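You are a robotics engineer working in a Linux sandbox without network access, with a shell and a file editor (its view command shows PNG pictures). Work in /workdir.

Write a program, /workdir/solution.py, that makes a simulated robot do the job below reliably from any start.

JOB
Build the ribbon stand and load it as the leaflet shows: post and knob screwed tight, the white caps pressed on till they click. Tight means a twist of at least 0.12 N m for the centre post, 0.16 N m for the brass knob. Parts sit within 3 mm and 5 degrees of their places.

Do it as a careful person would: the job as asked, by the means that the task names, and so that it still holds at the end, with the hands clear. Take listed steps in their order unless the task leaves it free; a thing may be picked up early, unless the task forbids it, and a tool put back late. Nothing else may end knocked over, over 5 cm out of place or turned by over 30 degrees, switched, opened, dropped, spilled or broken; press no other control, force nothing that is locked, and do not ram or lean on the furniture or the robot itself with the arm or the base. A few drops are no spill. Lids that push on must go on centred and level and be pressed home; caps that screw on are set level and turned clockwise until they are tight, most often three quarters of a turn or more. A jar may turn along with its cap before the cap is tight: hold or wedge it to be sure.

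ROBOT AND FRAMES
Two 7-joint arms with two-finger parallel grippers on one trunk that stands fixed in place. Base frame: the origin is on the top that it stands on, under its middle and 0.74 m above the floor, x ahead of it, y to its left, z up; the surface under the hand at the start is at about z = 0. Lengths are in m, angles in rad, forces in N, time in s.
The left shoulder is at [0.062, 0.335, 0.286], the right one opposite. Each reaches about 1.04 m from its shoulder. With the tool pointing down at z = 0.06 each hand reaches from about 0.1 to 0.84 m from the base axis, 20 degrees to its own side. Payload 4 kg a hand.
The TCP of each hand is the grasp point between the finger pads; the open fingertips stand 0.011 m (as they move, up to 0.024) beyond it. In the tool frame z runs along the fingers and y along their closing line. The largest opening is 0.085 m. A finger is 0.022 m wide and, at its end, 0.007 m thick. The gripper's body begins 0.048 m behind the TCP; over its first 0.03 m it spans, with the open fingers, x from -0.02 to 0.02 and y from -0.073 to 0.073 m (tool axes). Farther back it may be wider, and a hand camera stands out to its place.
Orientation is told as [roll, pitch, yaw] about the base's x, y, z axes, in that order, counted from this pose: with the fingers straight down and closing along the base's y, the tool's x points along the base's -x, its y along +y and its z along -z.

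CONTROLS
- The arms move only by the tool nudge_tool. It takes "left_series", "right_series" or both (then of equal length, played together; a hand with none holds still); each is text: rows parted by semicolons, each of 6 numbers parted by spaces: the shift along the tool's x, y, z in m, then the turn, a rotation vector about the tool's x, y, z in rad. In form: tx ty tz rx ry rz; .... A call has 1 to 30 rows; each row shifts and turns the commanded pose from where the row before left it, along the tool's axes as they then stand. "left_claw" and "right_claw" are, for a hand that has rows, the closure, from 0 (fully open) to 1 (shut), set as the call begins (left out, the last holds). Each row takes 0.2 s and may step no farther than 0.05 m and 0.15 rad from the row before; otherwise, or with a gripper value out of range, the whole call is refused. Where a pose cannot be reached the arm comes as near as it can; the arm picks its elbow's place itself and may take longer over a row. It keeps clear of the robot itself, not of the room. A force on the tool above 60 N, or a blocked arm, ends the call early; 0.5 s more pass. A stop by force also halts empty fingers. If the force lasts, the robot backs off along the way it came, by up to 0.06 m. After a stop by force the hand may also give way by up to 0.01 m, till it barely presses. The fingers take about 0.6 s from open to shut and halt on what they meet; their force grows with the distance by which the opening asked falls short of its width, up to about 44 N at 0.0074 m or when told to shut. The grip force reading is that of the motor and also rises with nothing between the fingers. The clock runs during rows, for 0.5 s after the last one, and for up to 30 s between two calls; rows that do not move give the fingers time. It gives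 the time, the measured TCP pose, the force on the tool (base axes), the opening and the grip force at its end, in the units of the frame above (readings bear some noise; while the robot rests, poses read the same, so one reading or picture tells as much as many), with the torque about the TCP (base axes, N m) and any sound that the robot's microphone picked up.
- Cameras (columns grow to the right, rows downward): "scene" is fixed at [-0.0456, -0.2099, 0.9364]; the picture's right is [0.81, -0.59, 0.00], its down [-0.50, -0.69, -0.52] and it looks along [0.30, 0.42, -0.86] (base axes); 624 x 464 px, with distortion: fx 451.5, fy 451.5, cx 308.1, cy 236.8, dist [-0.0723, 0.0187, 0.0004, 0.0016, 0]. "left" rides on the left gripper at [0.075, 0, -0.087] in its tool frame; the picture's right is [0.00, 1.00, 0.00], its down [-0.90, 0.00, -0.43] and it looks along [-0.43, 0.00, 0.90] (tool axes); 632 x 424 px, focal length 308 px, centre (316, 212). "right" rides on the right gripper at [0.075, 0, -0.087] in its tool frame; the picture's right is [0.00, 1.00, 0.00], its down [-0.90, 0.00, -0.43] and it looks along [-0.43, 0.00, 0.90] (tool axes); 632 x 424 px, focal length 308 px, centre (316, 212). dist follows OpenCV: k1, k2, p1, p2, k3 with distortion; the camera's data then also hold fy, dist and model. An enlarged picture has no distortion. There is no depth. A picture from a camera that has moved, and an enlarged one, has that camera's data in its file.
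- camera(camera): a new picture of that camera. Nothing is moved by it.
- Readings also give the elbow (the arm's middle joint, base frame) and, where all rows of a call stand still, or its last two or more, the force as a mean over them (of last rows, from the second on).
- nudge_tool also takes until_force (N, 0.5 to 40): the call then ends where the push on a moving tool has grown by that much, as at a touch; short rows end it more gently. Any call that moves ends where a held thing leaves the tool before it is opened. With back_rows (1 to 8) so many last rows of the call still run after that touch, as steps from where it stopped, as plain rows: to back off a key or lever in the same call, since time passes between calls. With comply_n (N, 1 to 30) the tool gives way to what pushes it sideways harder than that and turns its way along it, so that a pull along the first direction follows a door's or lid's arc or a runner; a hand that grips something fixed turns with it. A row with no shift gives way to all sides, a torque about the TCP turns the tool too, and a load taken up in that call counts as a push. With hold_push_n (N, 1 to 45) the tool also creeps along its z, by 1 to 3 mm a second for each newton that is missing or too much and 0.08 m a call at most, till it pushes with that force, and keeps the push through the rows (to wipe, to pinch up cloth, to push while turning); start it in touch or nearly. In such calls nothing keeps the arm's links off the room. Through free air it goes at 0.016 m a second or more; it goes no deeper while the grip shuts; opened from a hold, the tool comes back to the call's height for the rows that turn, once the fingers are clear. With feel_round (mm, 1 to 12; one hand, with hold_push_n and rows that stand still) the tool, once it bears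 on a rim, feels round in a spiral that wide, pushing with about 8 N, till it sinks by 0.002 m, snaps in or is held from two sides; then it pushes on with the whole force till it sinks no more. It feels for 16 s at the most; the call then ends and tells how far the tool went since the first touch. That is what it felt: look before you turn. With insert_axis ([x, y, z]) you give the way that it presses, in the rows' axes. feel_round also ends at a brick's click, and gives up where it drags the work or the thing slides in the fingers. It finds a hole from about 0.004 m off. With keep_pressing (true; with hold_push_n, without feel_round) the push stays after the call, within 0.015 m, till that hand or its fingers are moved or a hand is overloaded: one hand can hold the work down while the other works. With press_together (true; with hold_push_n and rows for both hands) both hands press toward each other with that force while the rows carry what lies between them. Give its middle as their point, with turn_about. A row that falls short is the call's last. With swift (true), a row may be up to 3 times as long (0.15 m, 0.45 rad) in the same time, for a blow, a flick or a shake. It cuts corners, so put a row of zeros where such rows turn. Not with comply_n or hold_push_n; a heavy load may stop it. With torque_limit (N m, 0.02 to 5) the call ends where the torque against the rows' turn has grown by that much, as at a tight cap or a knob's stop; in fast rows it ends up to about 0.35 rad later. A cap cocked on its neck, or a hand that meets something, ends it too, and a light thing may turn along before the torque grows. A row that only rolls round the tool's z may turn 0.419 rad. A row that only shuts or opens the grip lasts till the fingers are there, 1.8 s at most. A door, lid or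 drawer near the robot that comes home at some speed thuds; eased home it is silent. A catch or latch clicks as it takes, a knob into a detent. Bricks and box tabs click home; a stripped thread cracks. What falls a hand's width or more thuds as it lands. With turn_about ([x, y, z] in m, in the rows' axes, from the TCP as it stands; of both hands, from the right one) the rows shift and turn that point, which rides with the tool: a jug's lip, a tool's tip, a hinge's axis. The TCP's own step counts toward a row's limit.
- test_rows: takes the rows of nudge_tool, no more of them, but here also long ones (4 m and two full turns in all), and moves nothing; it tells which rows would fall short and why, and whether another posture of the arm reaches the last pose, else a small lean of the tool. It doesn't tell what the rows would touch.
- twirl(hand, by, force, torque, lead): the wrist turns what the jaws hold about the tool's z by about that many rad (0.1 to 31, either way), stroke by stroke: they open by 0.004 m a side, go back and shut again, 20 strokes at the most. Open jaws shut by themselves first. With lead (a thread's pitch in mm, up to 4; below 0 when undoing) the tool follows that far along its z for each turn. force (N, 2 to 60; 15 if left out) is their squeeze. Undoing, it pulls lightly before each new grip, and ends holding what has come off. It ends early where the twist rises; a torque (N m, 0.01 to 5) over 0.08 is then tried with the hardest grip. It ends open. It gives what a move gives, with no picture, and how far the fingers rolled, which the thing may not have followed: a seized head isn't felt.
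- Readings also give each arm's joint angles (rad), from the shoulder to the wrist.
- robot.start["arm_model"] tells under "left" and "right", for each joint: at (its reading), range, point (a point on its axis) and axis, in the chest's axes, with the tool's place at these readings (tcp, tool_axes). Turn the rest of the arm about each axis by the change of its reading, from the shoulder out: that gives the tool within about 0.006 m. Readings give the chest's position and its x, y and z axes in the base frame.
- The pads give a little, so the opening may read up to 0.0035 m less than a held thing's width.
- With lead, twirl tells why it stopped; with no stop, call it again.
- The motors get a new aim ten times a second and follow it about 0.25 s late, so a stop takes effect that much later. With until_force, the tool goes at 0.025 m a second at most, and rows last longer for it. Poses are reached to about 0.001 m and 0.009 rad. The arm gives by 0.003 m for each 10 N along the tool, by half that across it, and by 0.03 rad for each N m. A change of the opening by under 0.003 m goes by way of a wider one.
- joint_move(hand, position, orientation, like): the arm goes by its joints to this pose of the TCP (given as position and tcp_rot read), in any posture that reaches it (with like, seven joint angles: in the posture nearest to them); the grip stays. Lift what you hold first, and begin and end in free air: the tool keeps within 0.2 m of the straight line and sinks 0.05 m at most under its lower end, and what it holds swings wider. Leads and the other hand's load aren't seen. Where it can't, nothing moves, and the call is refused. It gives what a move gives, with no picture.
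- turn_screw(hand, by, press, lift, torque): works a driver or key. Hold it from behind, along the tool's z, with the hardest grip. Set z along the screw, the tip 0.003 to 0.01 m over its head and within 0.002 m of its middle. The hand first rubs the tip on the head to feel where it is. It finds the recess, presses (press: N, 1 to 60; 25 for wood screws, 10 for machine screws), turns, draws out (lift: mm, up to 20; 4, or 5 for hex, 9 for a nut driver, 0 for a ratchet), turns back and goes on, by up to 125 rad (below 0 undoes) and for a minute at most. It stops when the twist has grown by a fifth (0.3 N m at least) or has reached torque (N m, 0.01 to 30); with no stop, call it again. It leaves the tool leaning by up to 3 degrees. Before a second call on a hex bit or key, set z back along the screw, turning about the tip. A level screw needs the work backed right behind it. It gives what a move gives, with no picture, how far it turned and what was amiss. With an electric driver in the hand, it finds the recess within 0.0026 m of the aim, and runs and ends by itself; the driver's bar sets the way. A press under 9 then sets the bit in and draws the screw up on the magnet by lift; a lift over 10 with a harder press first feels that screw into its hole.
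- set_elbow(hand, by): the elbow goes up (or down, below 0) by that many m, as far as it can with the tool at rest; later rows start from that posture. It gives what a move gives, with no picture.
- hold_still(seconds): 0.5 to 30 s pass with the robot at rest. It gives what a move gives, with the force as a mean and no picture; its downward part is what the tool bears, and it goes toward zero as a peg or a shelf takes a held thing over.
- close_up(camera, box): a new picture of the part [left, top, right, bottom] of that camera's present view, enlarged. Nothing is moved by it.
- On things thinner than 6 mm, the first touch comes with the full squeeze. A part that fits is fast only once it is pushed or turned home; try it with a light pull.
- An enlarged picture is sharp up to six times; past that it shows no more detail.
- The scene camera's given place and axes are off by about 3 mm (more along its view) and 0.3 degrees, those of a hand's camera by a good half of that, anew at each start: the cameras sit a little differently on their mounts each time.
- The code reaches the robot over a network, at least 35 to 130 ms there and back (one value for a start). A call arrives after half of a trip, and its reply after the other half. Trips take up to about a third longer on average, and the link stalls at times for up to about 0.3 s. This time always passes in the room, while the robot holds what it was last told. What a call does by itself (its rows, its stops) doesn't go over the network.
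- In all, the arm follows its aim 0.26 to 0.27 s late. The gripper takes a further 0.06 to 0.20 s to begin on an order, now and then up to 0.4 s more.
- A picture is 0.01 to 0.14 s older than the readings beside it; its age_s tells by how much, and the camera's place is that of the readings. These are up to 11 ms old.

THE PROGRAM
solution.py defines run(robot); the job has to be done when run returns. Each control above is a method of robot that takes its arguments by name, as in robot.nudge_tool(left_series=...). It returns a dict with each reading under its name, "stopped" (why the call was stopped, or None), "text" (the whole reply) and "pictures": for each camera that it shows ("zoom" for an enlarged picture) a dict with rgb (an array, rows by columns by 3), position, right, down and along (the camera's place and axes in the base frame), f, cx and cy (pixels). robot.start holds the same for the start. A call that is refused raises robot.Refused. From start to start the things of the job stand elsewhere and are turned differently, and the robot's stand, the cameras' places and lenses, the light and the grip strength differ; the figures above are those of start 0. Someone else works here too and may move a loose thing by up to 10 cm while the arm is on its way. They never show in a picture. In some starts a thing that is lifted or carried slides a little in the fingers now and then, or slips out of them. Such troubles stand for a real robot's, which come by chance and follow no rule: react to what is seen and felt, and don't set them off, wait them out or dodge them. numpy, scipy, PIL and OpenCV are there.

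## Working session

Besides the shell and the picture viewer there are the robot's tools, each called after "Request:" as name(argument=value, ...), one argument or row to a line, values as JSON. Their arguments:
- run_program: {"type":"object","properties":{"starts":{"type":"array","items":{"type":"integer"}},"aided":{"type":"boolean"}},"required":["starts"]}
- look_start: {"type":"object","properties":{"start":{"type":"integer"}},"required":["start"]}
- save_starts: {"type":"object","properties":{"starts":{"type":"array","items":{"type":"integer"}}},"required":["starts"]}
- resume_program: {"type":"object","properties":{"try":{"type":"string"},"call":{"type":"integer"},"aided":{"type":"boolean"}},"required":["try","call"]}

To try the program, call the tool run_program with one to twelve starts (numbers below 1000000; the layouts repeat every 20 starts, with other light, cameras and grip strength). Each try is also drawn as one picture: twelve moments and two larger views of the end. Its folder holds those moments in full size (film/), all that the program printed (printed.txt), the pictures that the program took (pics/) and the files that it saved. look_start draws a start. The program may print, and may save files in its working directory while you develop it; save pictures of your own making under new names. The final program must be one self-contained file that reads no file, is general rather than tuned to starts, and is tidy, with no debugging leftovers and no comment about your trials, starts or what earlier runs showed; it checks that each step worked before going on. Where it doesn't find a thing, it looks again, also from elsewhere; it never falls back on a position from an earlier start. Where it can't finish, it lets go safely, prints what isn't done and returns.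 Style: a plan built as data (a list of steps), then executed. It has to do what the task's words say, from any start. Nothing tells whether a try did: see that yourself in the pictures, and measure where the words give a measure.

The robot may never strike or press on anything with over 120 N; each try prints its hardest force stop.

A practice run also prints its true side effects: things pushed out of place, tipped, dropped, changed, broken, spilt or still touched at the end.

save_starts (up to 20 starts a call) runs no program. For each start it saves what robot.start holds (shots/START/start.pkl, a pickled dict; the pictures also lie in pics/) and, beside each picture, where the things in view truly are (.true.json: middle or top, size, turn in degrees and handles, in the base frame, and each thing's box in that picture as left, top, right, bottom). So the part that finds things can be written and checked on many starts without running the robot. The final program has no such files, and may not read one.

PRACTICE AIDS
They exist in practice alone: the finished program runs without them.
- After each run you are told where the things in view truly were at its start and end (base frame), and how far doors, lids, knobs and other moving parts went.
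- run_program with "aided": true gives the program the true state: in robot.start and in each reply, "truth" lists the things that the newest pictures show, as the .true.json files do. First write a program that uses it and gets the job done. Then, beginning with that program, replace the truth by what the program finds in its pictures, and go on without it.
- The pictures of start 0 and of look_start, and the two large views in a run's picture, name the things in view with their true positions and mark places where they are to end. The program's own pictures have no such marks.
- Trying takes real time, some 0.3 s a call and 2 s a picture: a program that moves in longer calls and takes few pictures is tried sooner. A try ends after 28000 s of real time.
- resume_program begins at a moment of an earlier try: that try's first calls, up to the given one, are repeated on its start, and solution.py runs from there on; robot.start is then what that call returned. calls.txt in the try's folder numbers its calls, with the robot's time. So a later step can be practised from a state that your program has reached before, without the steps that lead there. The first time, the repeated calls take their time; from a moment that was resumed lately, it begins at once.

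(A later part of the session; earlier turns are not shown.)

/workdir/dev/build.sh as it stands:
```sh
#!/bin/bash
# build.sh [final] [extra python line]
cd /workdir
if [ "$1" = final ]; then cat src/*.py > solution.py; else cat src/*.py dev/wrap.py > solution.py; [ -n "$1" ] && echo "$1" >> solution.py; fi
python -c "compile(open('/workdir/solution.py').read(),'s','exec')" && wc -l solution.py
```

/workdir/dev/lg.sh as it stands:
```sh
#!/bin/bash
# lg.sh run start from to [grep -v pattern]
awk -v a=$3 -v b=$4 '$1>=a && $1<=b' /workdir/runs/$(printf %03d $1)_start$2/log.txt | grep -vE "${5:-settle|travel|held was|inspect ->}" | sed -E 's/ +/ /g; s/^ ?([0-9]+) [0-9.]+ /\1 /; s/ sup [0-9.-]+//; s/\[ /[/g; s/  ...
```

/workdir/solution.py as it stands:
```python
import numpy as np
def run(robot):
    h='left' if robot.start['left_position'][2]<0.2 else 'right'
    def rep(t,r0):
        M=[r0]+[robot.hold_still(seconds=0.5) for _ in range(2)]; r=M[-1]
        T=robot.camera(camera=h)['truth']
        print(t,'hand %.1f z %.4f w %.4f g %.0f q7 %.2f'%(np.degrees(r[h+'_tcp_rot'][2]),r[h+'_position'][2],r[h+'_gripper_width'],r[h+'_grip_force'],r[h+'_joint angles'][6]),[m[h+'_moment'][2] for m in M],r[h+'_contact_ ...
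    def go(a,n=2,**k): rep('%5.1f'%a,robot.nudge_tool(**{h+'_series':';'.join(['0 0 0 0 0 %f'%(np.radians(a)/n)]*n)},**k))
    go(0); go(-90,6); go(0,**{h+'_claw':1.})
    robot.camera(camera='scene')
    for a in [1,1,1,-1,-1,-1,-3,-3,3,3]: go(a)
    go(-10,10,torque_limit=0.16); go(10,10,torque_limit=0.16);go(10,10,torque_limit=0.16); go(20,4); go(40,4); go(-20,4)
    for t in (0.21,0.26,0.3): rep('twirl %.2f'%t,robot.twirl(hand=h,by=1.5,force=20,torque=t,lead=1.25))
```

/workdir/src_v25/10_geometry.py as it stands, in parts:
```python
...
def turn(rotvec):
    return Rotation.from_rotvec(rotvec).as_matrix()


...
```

```bash
cd /workdir
dev/lg.sh 26 33 215 335 "travel|inspect|settle|fingers 0.085|genexpr|held was|pick_up" | cut -c1-150;  dev/lg.sh 26 29 850 945 "travel|inspect<|settle|fingers 0.085|held was|check_base" | cut -c1-150
```

```text
215 === ('slide_home', 'wood', 'peg', 'red', 0.0, -0.02, 0.0, 0.0) cpu 31 real 484
221 grasp left cost 0.00 [0.4188 0.2696 0.1107] h-0.49 l0.00 held [-0. 0. 0.0341] slant 0.00 put None
222 fingers 0.023 -> 0.0231 0.1 N F[-0.1 0.1 -0.4] [0.4404 0.3382 0.2107]
226 lower [0.0677 5. 0.004] -> False [0.4182 0.2694 0.114] F[0. 0. 0.5] foot None
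228 fingers 0.000 -> 0.0122 37.0 N F[0.1 0.2 0.2] [0.419 0.2695 0.1107]
234 fit 51 check_base<engage BASE [0.3147 -0.0504 0.033] ax[0. 0. 1.] share 0.51 d [-0.2 0.1 0.] 
236 fit 52 check_grip<g PEG [0.3687 -0.0505 0.1149] ax[0.015 -0.003 1.] share 0.53 d [-2.1 -0. -0.9] true-fit [2.3 0.5 0.1]
236 held now [-0.0013 0.0006 0.0346] ax[0.011 -0.002 -1.]
239 lower [0.0299 3.] -> True [0.3716 -0.0503 0.1307] F[-0.5 0.1 -0.1] foot [0.3709 -0.0502 0.0331]
242 lower [0.0304 3.] -> True [0.3709 -0.051 0.1308] F[-0.7 -0.1 0.7] foot [0.3702 -0.051 0.0332]
245 lower [0.0302 3.] -> True [0.3724 -0.051 0.1307] F[-0.4 -1.2 1.4] foot [0.3717 -0.0509 0.0331]
249 fit 55 check_base<engage BASE [0.3147 -0.0505 0.033] ax[0. 0. 1.] share 0.50 d [-0.1 -0.1 0.] 
251 fit 56 check_grip<g PEG [0.3705 -0.0495 0.1108] ax[0.01 -0.005 1.] share 0.56 d [-1.7 0.2 -0.9] true-fit [3.5 -0.5 1.2]
251 held now [-0.0022 0.0009 0.0351] ax[0.018 -0.004 -1.]
254 lower [0.0303 3.] -> True [0.3718 -0.0495 0.1306] F[0. 0.4 0.7] foot [0.3697 -0.0492 0.0324]
257 lower [0.0299 3.] -> True [0.3733 -0.0497 0.1306] F[-1.2 0.6 0.5] foot [0.3712 -0.0494 0.0324]
260 lower [0.0298 3.] -> True [0.3731 -0.0531 0.1308] F[-0.8 0.5 1.] foot [0.371 -0.0528 0.0326]
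264 fit 59 check_base<engage BASE [0.3146 -0.0504 0.033] ax[0. 0. 1.] share 0.49 d [-0.1 0.1 0.] 
266 fit 60 check_grip<g PEG [0.3697 -0.0511 0.1096] ax[0.016 -0.009 1.] share 0.59 d [-1.7 0.6 -0.8] true-fit [4.3 -0.9 1.4]
266 held now [-0.0031 0.001 0.0354] ax[0.025 -0.004 -1.]
269 lower [0.0295 3.] -> True [0.3721 -0.0506 0.1308] F[0.1 0.4 0.6] foot [0.3694 -0.0504 0.0323]
273 lower [0.0303 3.] -> True [0.3756 -0.0492 0.1307] F[-0.2 -0.1 0.8] foot [0.3729 -0.0491 0.0322]
276 lower [0.0299 3.] -> True [0.3718 -0.0524 0.1307] F[-0.6 -0.2 1.3] foot [0.369 -0.0522 0.0322]
280 fit 63 check_base<engage BASE [0.3146 -0.0505 0.033] ax[0. 0. 1.] share 0.53 d [-0.1 -0.1 0.] 
282 fit 64 check_grip<g PEG [0.3682 -0.0516 0.1096] ax[0.009 -0.001 1.] share 0.56 d [-1.3 0.3 -0.8] true-fit [4.8 -1.4 1.4]
282 held now [-0.0038 0.0012 0.0359] ax[0.028 -0.005 -1.]
284 lower [0.0297 3.] -> True [0.3749 -0.051 0.1308] F[0.3 -0.3 1.1] foot [0.3721 -0.0503 0.0318]
287 lower [0.0298 3.] -> True [0.3751 -0.0516 0.1308] F[-0.5 -0.9 1.4] foot [0.3723 -0.0509 0.0318]
291 lower [0.0303 3.] -> True [0.3728 -0.0485 0.1307] F[-0.5 1. 0.9] foot [0.3699 -0.0477 0.0317]
293 PRINT Setback: the wood peg does not go onto its seat.
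297 fit 67 check_grip<g PEG [0.369 -0.0479 0.1106] ax[0.008 -0.01 1.] share 0.61 d [-1.4 0.4 -0.4] true-fit [5. -1.1 1.4]
297 held now [-0.0045 0.0014 0.0361] ax[0.033 -0.005 -0.999]
300 lower [0.035 2.5 0.0012] -> True [0.2945 -0.2513 0.105] F[0.8 -0.6 0.1] foot [0.2909 -0.2515 0.0057]
301 fingers 0.023 -> 0.0233 0.0 N F[-1.4 -0.8 0.3] [0.2945 -0.2512 0.1049]
306 fit 70 check_base<carry_out BASE [0.3144 -0.0502 0.033] ax[0. 0. 1.] share 0.66 d [-0.3 0.3 0.] 
313 grasp left cost 0.02 [0.2974 -0.2539 0.105] h-0.41 l0.00 held [0. -0. 0.0341] slant 0.00 put None
314 fingers 0.023 -> 0.0233 0.1 N F[0. -0.3 -0.4] [0.2469 -0.3067 0.2037]
318 lower [0.0678 5. 0.004] -> False [0.2976 -0.2532 0.1076] F[0.5 -0.3 -0.8] foot None
322 fingers 0.000 -> 0.0119 36.5 N F[0.3 0. 0.4] [0.2973 -0.2544 0.1055]
329 fit 74 check_base<engage BASE [0.3147 -0.0504 0.033] ax[0. 0. 1.] share 0.49 d [0.1 -0. 0.] 
331 fit 75 check_grip<g PEG [0.3694 -0.0505 0.1149] ax[-0.002 -0.008 1.] share 0.51 d [-1.2 -0. -0.9] true-fit [0.6 0.5 0.1]
331 held now [-0.0007 0.0004 0.035] ax[0.002 0.003 -1.]
334 lower [0.03 3.] -> True [0.3713 -0.0507 0.1129] F[0.4 1.8 -0.3] foot [0.3705 -0.0505 0.0148]
335 fingers 0.023 -> 0.0237 0.1 N F[0.6 0.3 0.2] [0.3716 -0.0507 0.114]
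853 inspect -> [0.1767 0.0658 0.0103] ax[-0.995 0.07 0.067] clarity 0.93
853 grasp left cost 2.61 [0.175 0.066 0.0353] h-0.07 l0.35 held [-0.0071 0. 0.0241] slant -1.15 put 1.5707963267948966
854 fingers 0.031 -> 0.0310 0.1 N F[0.3 0. -1.] [0.0906 0.0976 0.0916]
858 fit 193 pick_up<fetch CAP [0.1768 0.0659 0.0103] ax[-0.995 0.076 0.067] share 0.52 d [0.1 0. 0.] true-fit [0.2 0.1 -0.3]
859 lower [0.0224 5. 0.004] -> False [0.1737 0.0673 0.0369] F[-0.3 -0.4 0.] foot None
861 fingers 0.000 -> 0.0190 44.0 N F[-0.1 -0.1 -0.5] [0.1748 0.0663 0.0355]
864 fit 194 check_grip<g CAP [0.1779 0.0665 0.0245] ax[-0.996 0.067 0.065] share 0.43 d [0.2 0. -0.7] true-fit [0.1 0.5 0.5]
864 fit 195 <genexpr><check_grip CAP [0.1756 0.0665 0.02] ax[-0.985 0.065 0.161] share 0.43 d [6.6 -0.5 -5.] true-fit [2.4 0.5 5.]
864 fit 196 <genexpr><check_grip CAP [0.1775 0.0664 0.0229] ax[-0.997 0.066 0.049] share 0.44 d [8.5 -0.6 -2.] true-fit [0.5 0.6 2.1]
864 held now [-0.0068 0.0001 0.0244] ax[-0.916 0.001 -0.402]
869 lower [0.035 2.5 0.0012] -> True [0.2864 -0.0918 0.0417] F[0.6 -0.9 0.9] foot [0.2995 -0.092 0.0068]
870 fingers 0.031 -> 0.0312 0.0 N F[0. 0.7 -0.5] [0.2864 -0.0918 0.0416]
879 inspect -> [0.2901 -0.0916 0.0165] ax[-1. -0.017 0.02] clarity 1.07
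879 grasp left cost 6.00 [0.2769 -0.0992 0.0338] h0.54 l0.79 held [-0.0014 0. 0.0231] slant -0.76 put 0.0
880 fingers 0.031 -> 0.0307 0.0 N F[-0.1 0.1 0.4] [0.2802 -0.0219 0.0985]
885 fit 199 pick_up<fetch CAP [0.2902 -0.0918 0.0165] ax[-1. -0.022 0.02] share 0.49 d [0.1 -0.2 0.] true-fit [-0.2 0.8 0.5]
886 lower [0.0249 5. 0.004] -> False [0.276 -0.0993 0.0367] F[-0.8 0.5 -0.6] foot None
888 fingers 0.000 -> 0.0000 34.0 N F[-6.6 -2.7 8.5] [0.2726 -0.1027 0.0382]
888 PRINT Setback: the fingers did not close squarely on the white cap.
890 fingers 0.011 -> 0.0106 0.2 N F[-0.1 0.2 -1.1] [0.2725 -0.1027 0.0382]
902 inspect -> [0.296 -0.0894 0.0168] ax[-0.995 -0.1 0.024] clarity 1.08
902 grasp left cost 6.49 [0.2811 -0.095 0.0338] h0.36 l0.79 held [-0.0008 0. 0.0233] slant -0.76 put 0.0
903 fingers 0.031 -> 0.0315 0.1 N F[0.1 0.8 0.] [0.3178 -0.1571 0.0985]
908 fit 203 pick_up<fetch CAP [0.2959 -0.0895 0.0168] ax[-0.994 -0.107 0.024] share 0.52 d [-0.2 -0.1 0.] true-fit [0.1 0.5 0.2]
909 lower [0.0248 5. 0.004] -> False [0.2811 -0.096 0.036] F[0. -0.1 -0.2] foot None
911 fingers 0.000 -> 0.0190 43.5 N F[0.6 -0.2 0.6] [0.2809 -0.0946 0.0339]
914 fit 204 check_grip<g CAP [0.2959 -0.0875 0.0327] ax[-0.938 -0.347 0.019] share 0.06 d [0.2 0.2 -0.5] true-fit [4.1 1.5 0.3]
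914 fit 205 <genexpr><check_grip CAP [0.2999 -0.086 0.0378] ax[-0.889 -0.333 -0.313] share 0.24 d [10.8 4.3 11.8] true-fit [0.1 0. -4.8]
914 fit 206 <genexpr><check_grip CAP [0.3006 -0.0859 0.0288] ax[-0.937 -0.35 -0.009] share 0.23 d [11.6 4.4 2.9] true-fit [-0.6 -0.1 4.2]
914 held now [0.0059 -0.0001 0.0232] ax[-0.892 -0.007 -0.451]
914 PRINT Setback: there is no free spot on the mat.
918 fit 207 check_grip<g CAP [0.2997 -0.0855 0.0378] ax[-0.889 -0.338 -0.309] share 0.27 d [-0.2 0.5 0.] true-fit [0.3 -0.5 -4.8]
918 fit 208 <genexpr><check_grip CAP [0.2999 -0.0859 0.0378] ax[-0.892 -0.338 -0.301] share 0.24 d [5. 2. 10.7] true-fit [0.1 -0.1 -4.8]
918 fit 209 <genexpr><check_grip CAP [0.2967 -0.0874 0.0408] ax[-0.649 -0.239 -0.723] share 0.29 d [1.7 0.5 13.7] true-fit [3.3 1.4 -7.8]
918 held now [0.0059 -0.0005 0.0232] ax[-0.891 -0.005 -0.453]
921 lower [0.035 2.5 0.0012] -> True [0.2741 -0.092 0.0415] F[-0.3 -0.6 0.1] foot [0.2993 -0.0915 0.0135]
922 fingers 0.031 -> 0.0309 0.1 N F[-0.4 1.2 -0.3] [0.2741 -0.092 0.0415]
934 inspect -> [0.2845 -0.0949 0.0164] ax[-0.998 -0.023 0.059] clarity 1.04
934 grasp left cost 6.27 [0.2717 -0.1024 0.0339] h0.55 l0.79 held [-0.0018 0. 0.023] slant -0.72 put 0.0
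935 fingers 0.031 -> 0.0307 0.2 N F[0.1 -0.3 0.5] [0.2299 -0.1616 0.1049]
940 fit 213 pick_up<fetch CAP [0.2849 -0.0951 0.0164] ax[-0.998 -0.024 0.059] share 0.43 d [0.3 -0.2 0.] true-fit [0.1 0.1 0.6]
941 lower [0.0249 5. 0.004] -> False [0.2722 -0.1023 0.0371] F[0.1 0.2 -0.1] foot None
943 fingers 0.000 -> 0.0196 43.4 N F[1.2 -1.3 0.1] [0.2721 -0.1025 0.0343]
```

```bash
cd /workdir && dev/build.sh && wc -l src/*
```

```text
1815 solution.py
   19 src/00_head.py
   76 src/10_geometry.py
  117 src/20_shapes.py
   43 src/25_hand.py
   63 src/27_plan.py
  210 src/30_vision.py
  101 src/40_room.py
  156 src/45_scene.py
  210 src/50_arm.py
   99 src/55_grasp.py
  231 src/60_finder.py
  204 src/65_handler.py
  185 src/70_job.py
 1714 total
```

```bash
cd /workdir && cat src/00* src/10* src/20* src/25* src/27*
```

```text
"""Builds the ribbon stand and loads it as its leaflet shows.

PLAN lists the steps. For each, the hand cameras find the part, a hand fetches it (standing it
upright first if need be) and mounts it by touch, and a last look confirms that it sits right.
Lengths are in metres, angles in radians, forces in newtons.
"""
from contextlib import suppress
from dataclasses import dataclass
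from functools import cached_property, lru_cache
from itertools import islice, product
from typing import NamedTuple

import cv2
import numpy as np
from scipy.optimize import least_squares
from scipy.sparse.csgraph import dijkstra
from scipy.spatial.transform import Rotation


# ---------------------------------------------------------------- geometry

UP = np.array([0., 0., 1.])
DOWN = np.diag([-1., 1., -1.])      # the tool's axes at orientation [0, 0, 0]


def unit(v):
    return v / (np.linalg.norm(v, axis=-1, keepdims=True) + 1e-12)


def wrapped(angle):
    return (angle + np.pi) % (2 * np.pi) - np.pi


def toward(heading):
    """Level unit vectors for headings counted from the base's x axis."""
    return np.stack([np.cos(heading), np.sin(heading), np.zeros_like(heading)], -1)


def heading_of(v):
    return np.arctan2(v[1], v[0])


def turn(rotvec):
    return Rotation.from_rotvec(rotvec).as_matrix()


def attitude(heading, lean=0.):
    """Tool axes with the camera's side toward heading; a lean above 0 swings the fingers that way."""
    return turn(UP * (heading + np.pi)) @ DOWN @ turn([0, lean, 0])


def at_height(point, z):
    return np.array([point[0], point[1], z])


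def apart(a, b):
    """Distance as seen from above."""
    return np.linalg.norm(np.asarray(a)[..., :2] - np.asarray(b)[..., :2], axis=-1)


class Pose(NamedTuple):
    p: np.ndarray
    R: np.ndarray

    def world(self, points):
        return self.p + np.asarray(points) @ self.R.T

    def local(self, points):
        return (np.asarray(points) - self.p) @ self.R

    def shifted(self, by):
        return Pose(self.p + by, self.R)

    def part_way(self, other, share):
        spin = Rotation.from_matrix(other.R @ self.R.T).as_rotvec()
        return Pose(self.p + share * (other.p - self.p), turn(share * spin) @ self.R)

    def overturned(self):
        return Pose(self.p, self.R * [1, -1, -1])

    def carrying(self, other):
        """Where a thing is whose pose in this frame is other."""
        return Pose(self.world(other.p), self.R @ other.R)

    def inverse(self):
        return Pose(-self.p @ self.R, self.R.T)

    @property
    def heading(self):
        return heading_of(self.R[:, 1]) + np.pi / 2


ORIGIN = Pose(np.zeros(3), np.eye(3))


# ---------------------------------------------------------------- what the things look like

def circle(radius, centre, start=0., end=2 * np.pi):
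    count = int(np.clip((end - start) * radius / 0.0025, 20, 48))
    return np.asarray(centre) + radius * toward(np.linspace(start, end, count + 1))


def rectangle(half_x, half_y):
    return np.array([(half_x * x, half_y * y, 0) for x, y in ((1, 1), (-1, 1), (-1, -1), (1, -1), (1, 1))])


def pieces(lines, longest):
    """Cuts polylines into short pieces; returns their middles and their spans."""
    middles, spans = [], []
    for line in map(np.asarray, lines):
        for a, b in zip(line, line[1:]):
            count = int(np.linalg.norm(b - a) / longest) + 1
            middles += [a + (b - a) * (i + 0.5) / count for i in range(count)]
            spans += [(b - a) / count] * count
    return np.array(middles), np.array(spans)


class Drawing:
    """A thing known by edges that are always in view."""

    def __init__(self, lines, longest=0.01):
        self.points, self.spans = pieces(lines, longest)

    def edges(self, eye):
        return self.points, self.spans


class Slab:
    """A flat part; its outline runs anticlockwise and its holes run clockwise."""

    def __init__(self, loops, height):
        self.height = height
        self.points, self.spans = pieces(loops, 0.004)
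        self.radius = apart(self.points, UP).max()
        self.radii, self.levels = np.full(2, self.radius), np.array([-height, height]) / 2

    def edges(self, eye):
        near = UP * np.copysign(self.height / 2, eye[2])
        wall = (np.cross(self.spans, UP) * (eye - self.points)).sum(1) > 0
        return np.r_[self.points + near, self.points[wall] - near], np.r_[self.spans, self.spans[wall]]


class Lathed:
    """A round part, given in mm by (diameter, height) corners from foot to top and by further circles.

    The corners whose numbers are listed in blunt show no circle.
    """

    def __init__(self, corners, circles=(), blunt=()):
        self.height = corners[-1][1] / 1000
        rims = np.array([*corners, *circles]) / [2000, 1000] - [0, self.height / 2]
        self.radii, self.levels = rims[:len(corners)].T
        self.radius = self.radii.max()
        self.points, self.spans = pieces([circle(r, UP * z) for i, (r, z) in enumerate(rims) if i not in blunt], 1.)
        self.flank = pieces([np.c_[self.radii, 0 * self.radii, self.levels]], 0.003)

    def edges(self, eye):
        """The circles and contour lines that are seen from eye, given in the part's own frame."""
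        (r, _, z), (dr, _, dz) = self.flank[0].T, self.flank[1].T
        grazing = (r * dz + dr * (eye[2] - z)) / (dz * np.hypot(*eye[:2]) + 1e-12)
        r, z, dr, dz, grazing = (v[np.abs(grazing) < 1, None] for v in (r, z, dr, dz, grazing))
        points, spans = self.points, self.spans
        for side in (1, -1):
            out = toward(heading_of(eye) + side * np.arccos(grazing[:, 0]))
            points, spans = np.r_[points, out * r + UP * z], np.r_[spans, out * dr + UP * dz]
        rays = points[:, None] + unit(eye - points)[:, None] * np.geomspace(0.0005, 0.04, 14)[:, None]
        body = np.interp(rays[..., 2], self.levels, self.radii, 0, 0)
        seen = (apart(rays, UP) > body - 0.0001).all(1)
        return points[seen], spans[seen]


RING_HEADINGS = {'red': 0., 'blue': 2 * np.pi / 3, 'green': 4 * np.pi / 3}
SEATS = {'middle': np.zeros(3), **{ring: 0.056 * toward(a) for ring, a in RING_HEADINGS.items()}}
MAT_TOP, BASE_TOP, RACK_TOP = 0.007, 0.033, 0.033
BASE_RADIUS, MAT_HALF = 0.0895, (0.135, 0.38)
LEAFLET_HALF, LEAFLET_SLOPE = 0.21, np.array([0.5, 0., 0.866])


def plate_loops():
    arm = np.r_[[[0.008, -0.014, 0]], circle(0.014, SEATS['red'], -np.pi / 2, np.pi / 2), [[0.008, 0.014, 0]]]
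    return ([arm @ turn(UP * a).T for a in RING_HEADINGS.values()]
            + [circle(0.0046, seat)[::-1] for seat in SEATS.values()])


def leaflet_lines():
    across = [[(-LEAFLET_HALF, up), (LEAFLET_HALF, up)] for up in (0.005, 0.1, 0.189)]
    upward = [[(side, 0.005), (side, 0.19)] for side in (-LEAFLET_HALF, 0.1, LEAFLET_HALF)]
    return [[LEAFLET_SLOPE * up + [0, side, 0] for side, up in line] for line in across + upward]


BASE = Drawing([circle(BASE_RADIUS, 0.0007 * UP)]
               + [circle(r, SEATS[ring] + 0.0007 * UP) for ring in RING_HEADINGS for r in (0.0277, 0.0328)], 0.012)
MAT = Drawing([rectangle(*MAT_HALF)], 0.02)
RACK = Drawing([rectangle(0.025, 0.075), rectangle(0.025, 0.0275)[1:] + [0, -0.1025, -0.02]])
LEAFLET = Drawing(leaflet_lines(), 0.015)
PLATE = Slab(plate_loops(), 0.008)
POST = Lathed([(21.8, 0), (21.8, 83.8), (7.7, 83.8), (7.7, 104), (6, 105)], [(21.8, 15.8)])
PEG = Lathed([(11.9, 0), (11.9, 103.5), (6.9, 103.5), (6.9, 121.8), (2.4, 126)], blunt=[3])
SPOOL = Lathed([(54, 0), (54, 1.2), (49.5, 1.2), (49.5, 24.8), (54, 24.8), (54, 26)],
               [(d, z) for d in (15, 21.2, 48.8) for z in (0, 26)])
TAPE = Lathed([(48, 0), (48, 26)], [(d, z) for d in (19, 23) for z in (0, 26)])
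BOBBIN = Lathed([(24, 0), (24, 2.4), (43.6, 2.4), (43.6, 23.6), (24, 23.6), (24, 26)], [(15, 0), (15, 26)])
KNOB = Lathed([(18, 0), (18, 8), (29.6, 8), (29.6, 20.9), (22.4, 24)], [(8.6, 0), (29.6, 16)])
CAP = Lathed([(16.6, 0), (19.8, 3.6), (19.8, 15.2), (11, 19)], [(7.7, 0), (19.8, 11.7)], blunt=[1])

# Hue in degrees and saturation, once the table's grey has been made neutral.
COLOURS = {'red': (1, 0.66), 'orange': (21, 0.72), 'brown': (22, 0.43), 'wood': (30, 0.48),
           'cream': (40, 0.16), 'brass': (42, 0.78), 'yellow': (46, 0.74), 'green': (125, 0.38),
           'mat': (162, 0.13), 'teal': (186, 0.63), 'blue': (223, 0.6), 'purple': (266, 0.51),
           'pink': (337, 0.39), 'white': (30, 0.02)}


# ---------------------------------------------------------------- the hand's own shape

OPEN = 0.085
CAMERA = Pose(np.array([0.075, 0., -0.087]), np.array([[0, 1, 0], [-0.903, 0, -0.43], [-0.43, 0, 0.903]]).T)


def fingertip(width):
    """How far the fingers, which swing on an arc, reach beyond the TCP at this opening."""
    return np.sqrt(0.0572 ** 2 - (width / 2 - 0.0065) ** 2) - 0.0331


def lofted(sections):
    """Blocks of eight corners between cross-sections given as (z, x from, x to, y from, y to)."""
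    rings = [[(x, y, z) for x in (x0, x1) for y in (y0, y1)] for z, x0, x1, y0, y1 in sections]
    return [np.array(a + b) for a, b in zip(rings, rings[1:])]


def finger_blocks(width):
    tip, pad = fingertip(width), width / 2
    finger = lofted([(tip, -0.011, 0.011, pad, pad + 0.008),
                     (tip - 0.006, -0.011, 0.011, pad, pad + 0.014),
                     (tip - 0.036, -0.012, 0.012, pad, pad + 0.018),
                     (tip - 0.048, -0.019, 0.019, pad + 0.002, pad + 0.031),
                     (-0.066, -0.02, 0.02, 0.008 + pad / 3, 0.064 + pad / 5),
                     (-0.093, -0.02, 0.02, 0.008, 0.07)])
    return finger + [block * [1, -1, 1] for block in finger]


@lru_cache(64)
def hand_balls(width):
    """The hand as balls (x, y, z, radius) in the tool's frame."""
    blocks = (finger_blocks(width)
              + lofted([(-0.048, -0.02, 0.02, -0.03, 0.03), (-0.08, -0.022, 0.022, -0.035, 0.035)])
              + lofted([(-0.084, 0.075, 0.09, -0.015, 0.015), (-0.105, 0.05, 0.1, -0.015, 0.015)])
              + lofted([(-0.085, -0.054, -0.03, -0.018, 0.018), (-0.122, -0.054, -0.03, -0.018, 0.018)])
              + lofted([(-0.143, 0.03, 0.08, -0.047, 0.047), (-0.165, 0.03, 0.08, -0.047, 0.047)]))
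    sides = [block[[i, i | bit]] for block in blocks for i in range(8) for bit in (1, 2, 4) if not i & bit]
    palm = np.linspace([-0.02, 0, -0.048], [0.02, 0, -0.048], 5)
    points = np.unique(np.concatenate([pieces(sides, 0.012)[0], *blocks, palm]).round(4), axis=0)
    wrist = [(0, 0, z, 0.046) for z in np.arange(-0.125, -0.34, -0.025)]
    return np.r_[np.c_[points, np.zeros(len(points))], wrist]


# ---------------------------------------------------------------- the plan

class Kind(NamedTuple):
    shape: object
    width: float            # where it is gripped
    grip: float             # height of the grip above its foot
    slant: float            # how far off its axis the hand may hold it for mounting
    clarity: float          # the share of its edges that a picture usually shows
    reversible: bool = False


KINDS = {'post': Kind(POST, 0.022, 0.055, 0.06, 0.55),
         'peg': Kind(PEG, 0.012, 0.080, 0.85, 0.4),
         'spool': Kind(SPOOL, 0.054, 0.019, 0.7, 0.6, True),
         'tape': Kind(TAPE, 0.048, 0.019, 0.7, 0.6, True),
         'bobbin': Kind(BOBBIN, 0.043, 0.019, 0.7, 0.55, True),
         'plate': Kind(PLATE, 0.028, 0.008, 0.1, 0.55, True),
         'knob': Kind(KNOB, 0.030, 0.014, 0.06, 0.55),
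         'cap': Kind(CAP, 0.020, 0.010, 0.55, 0.52)}


class Step(NamedTuple):
    how: str                # the method of Job that mounts the part
    colour: str
    kind: str
    seat: str               # the middle of the base, or one of its coloured rings
    entry: float            # height above the base at which the part's foot meets what it goes on or into
    foot: float             # height above the base at which its foot ends
    torque: float = 0.      # the twist, in N m, that must be reached
    extra: float = 0.       # a higher twist, so that screwing on a later part does not turn this one


PLAN = [
    Step('screw_on', 'brown', 'post', 'middle', 0.012, 0.000, torque=0.15, extra=0.28),
    Step('slide_home', 'wood', 'peg', 'green', 0.000, -0.020),
    Step('slide_home', 'wood', 'peg', 'blue', 0.000, -0.020),
    Step('slide_home', 'wood', 'peg', 'red', 0.000, -0.020),
    Step('slide_home', 'green', 'bobbin', 'green', 0.106, 0.000),
    Step('slide_home', 'blue', 'tape', 'blue', 0.106, 0.000),
    Step('slide_home', 'red', 'spool', 'red', 0.106, 0.000),
    Step('slide_home', 'orange', 'bobbin', 'green', 0.106, 0.026),
    Step('slide_home', 'yellow', 'tape', 'blue', 0.106, 0.026),
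    Step('slide_home', 'pink', 'spool', 'red', 0.106, 0.026),
    Step('slide_home', 'cream', 'bobbin', 'green', 0.106, 0.052),
    Step('slide_home', 'teal', 'tape', 'blue', 0.106, 0.052),
    Step('slide_home', 'purple', 'spool', 'red', 0.106, 0.052),
    Step('slide_home', 'brown', 'plate', 'middle', 0.106, 0.084),
    Step('screw_on', 'brass', 'knob', 'middle', 0.105, 0.092, torque=0.21),
    Step('click_on', 'white', 'cap', 'green', 0.106, 0.095),
    Step('click_on', 'white', 'cap', 'blue', 0.106, 0.095),
    Step('click_on', 'white', 'cap', 'red', 0.106, 0.095),
]
THREAD_PITCH = 1.25         # mm a turn


class Mishap(Exception):
    """A step did not go as meant; it can be tried again."""


class NoWay(Mishap):
    """The hand cannot get to a place; it has touched nothing."""
```

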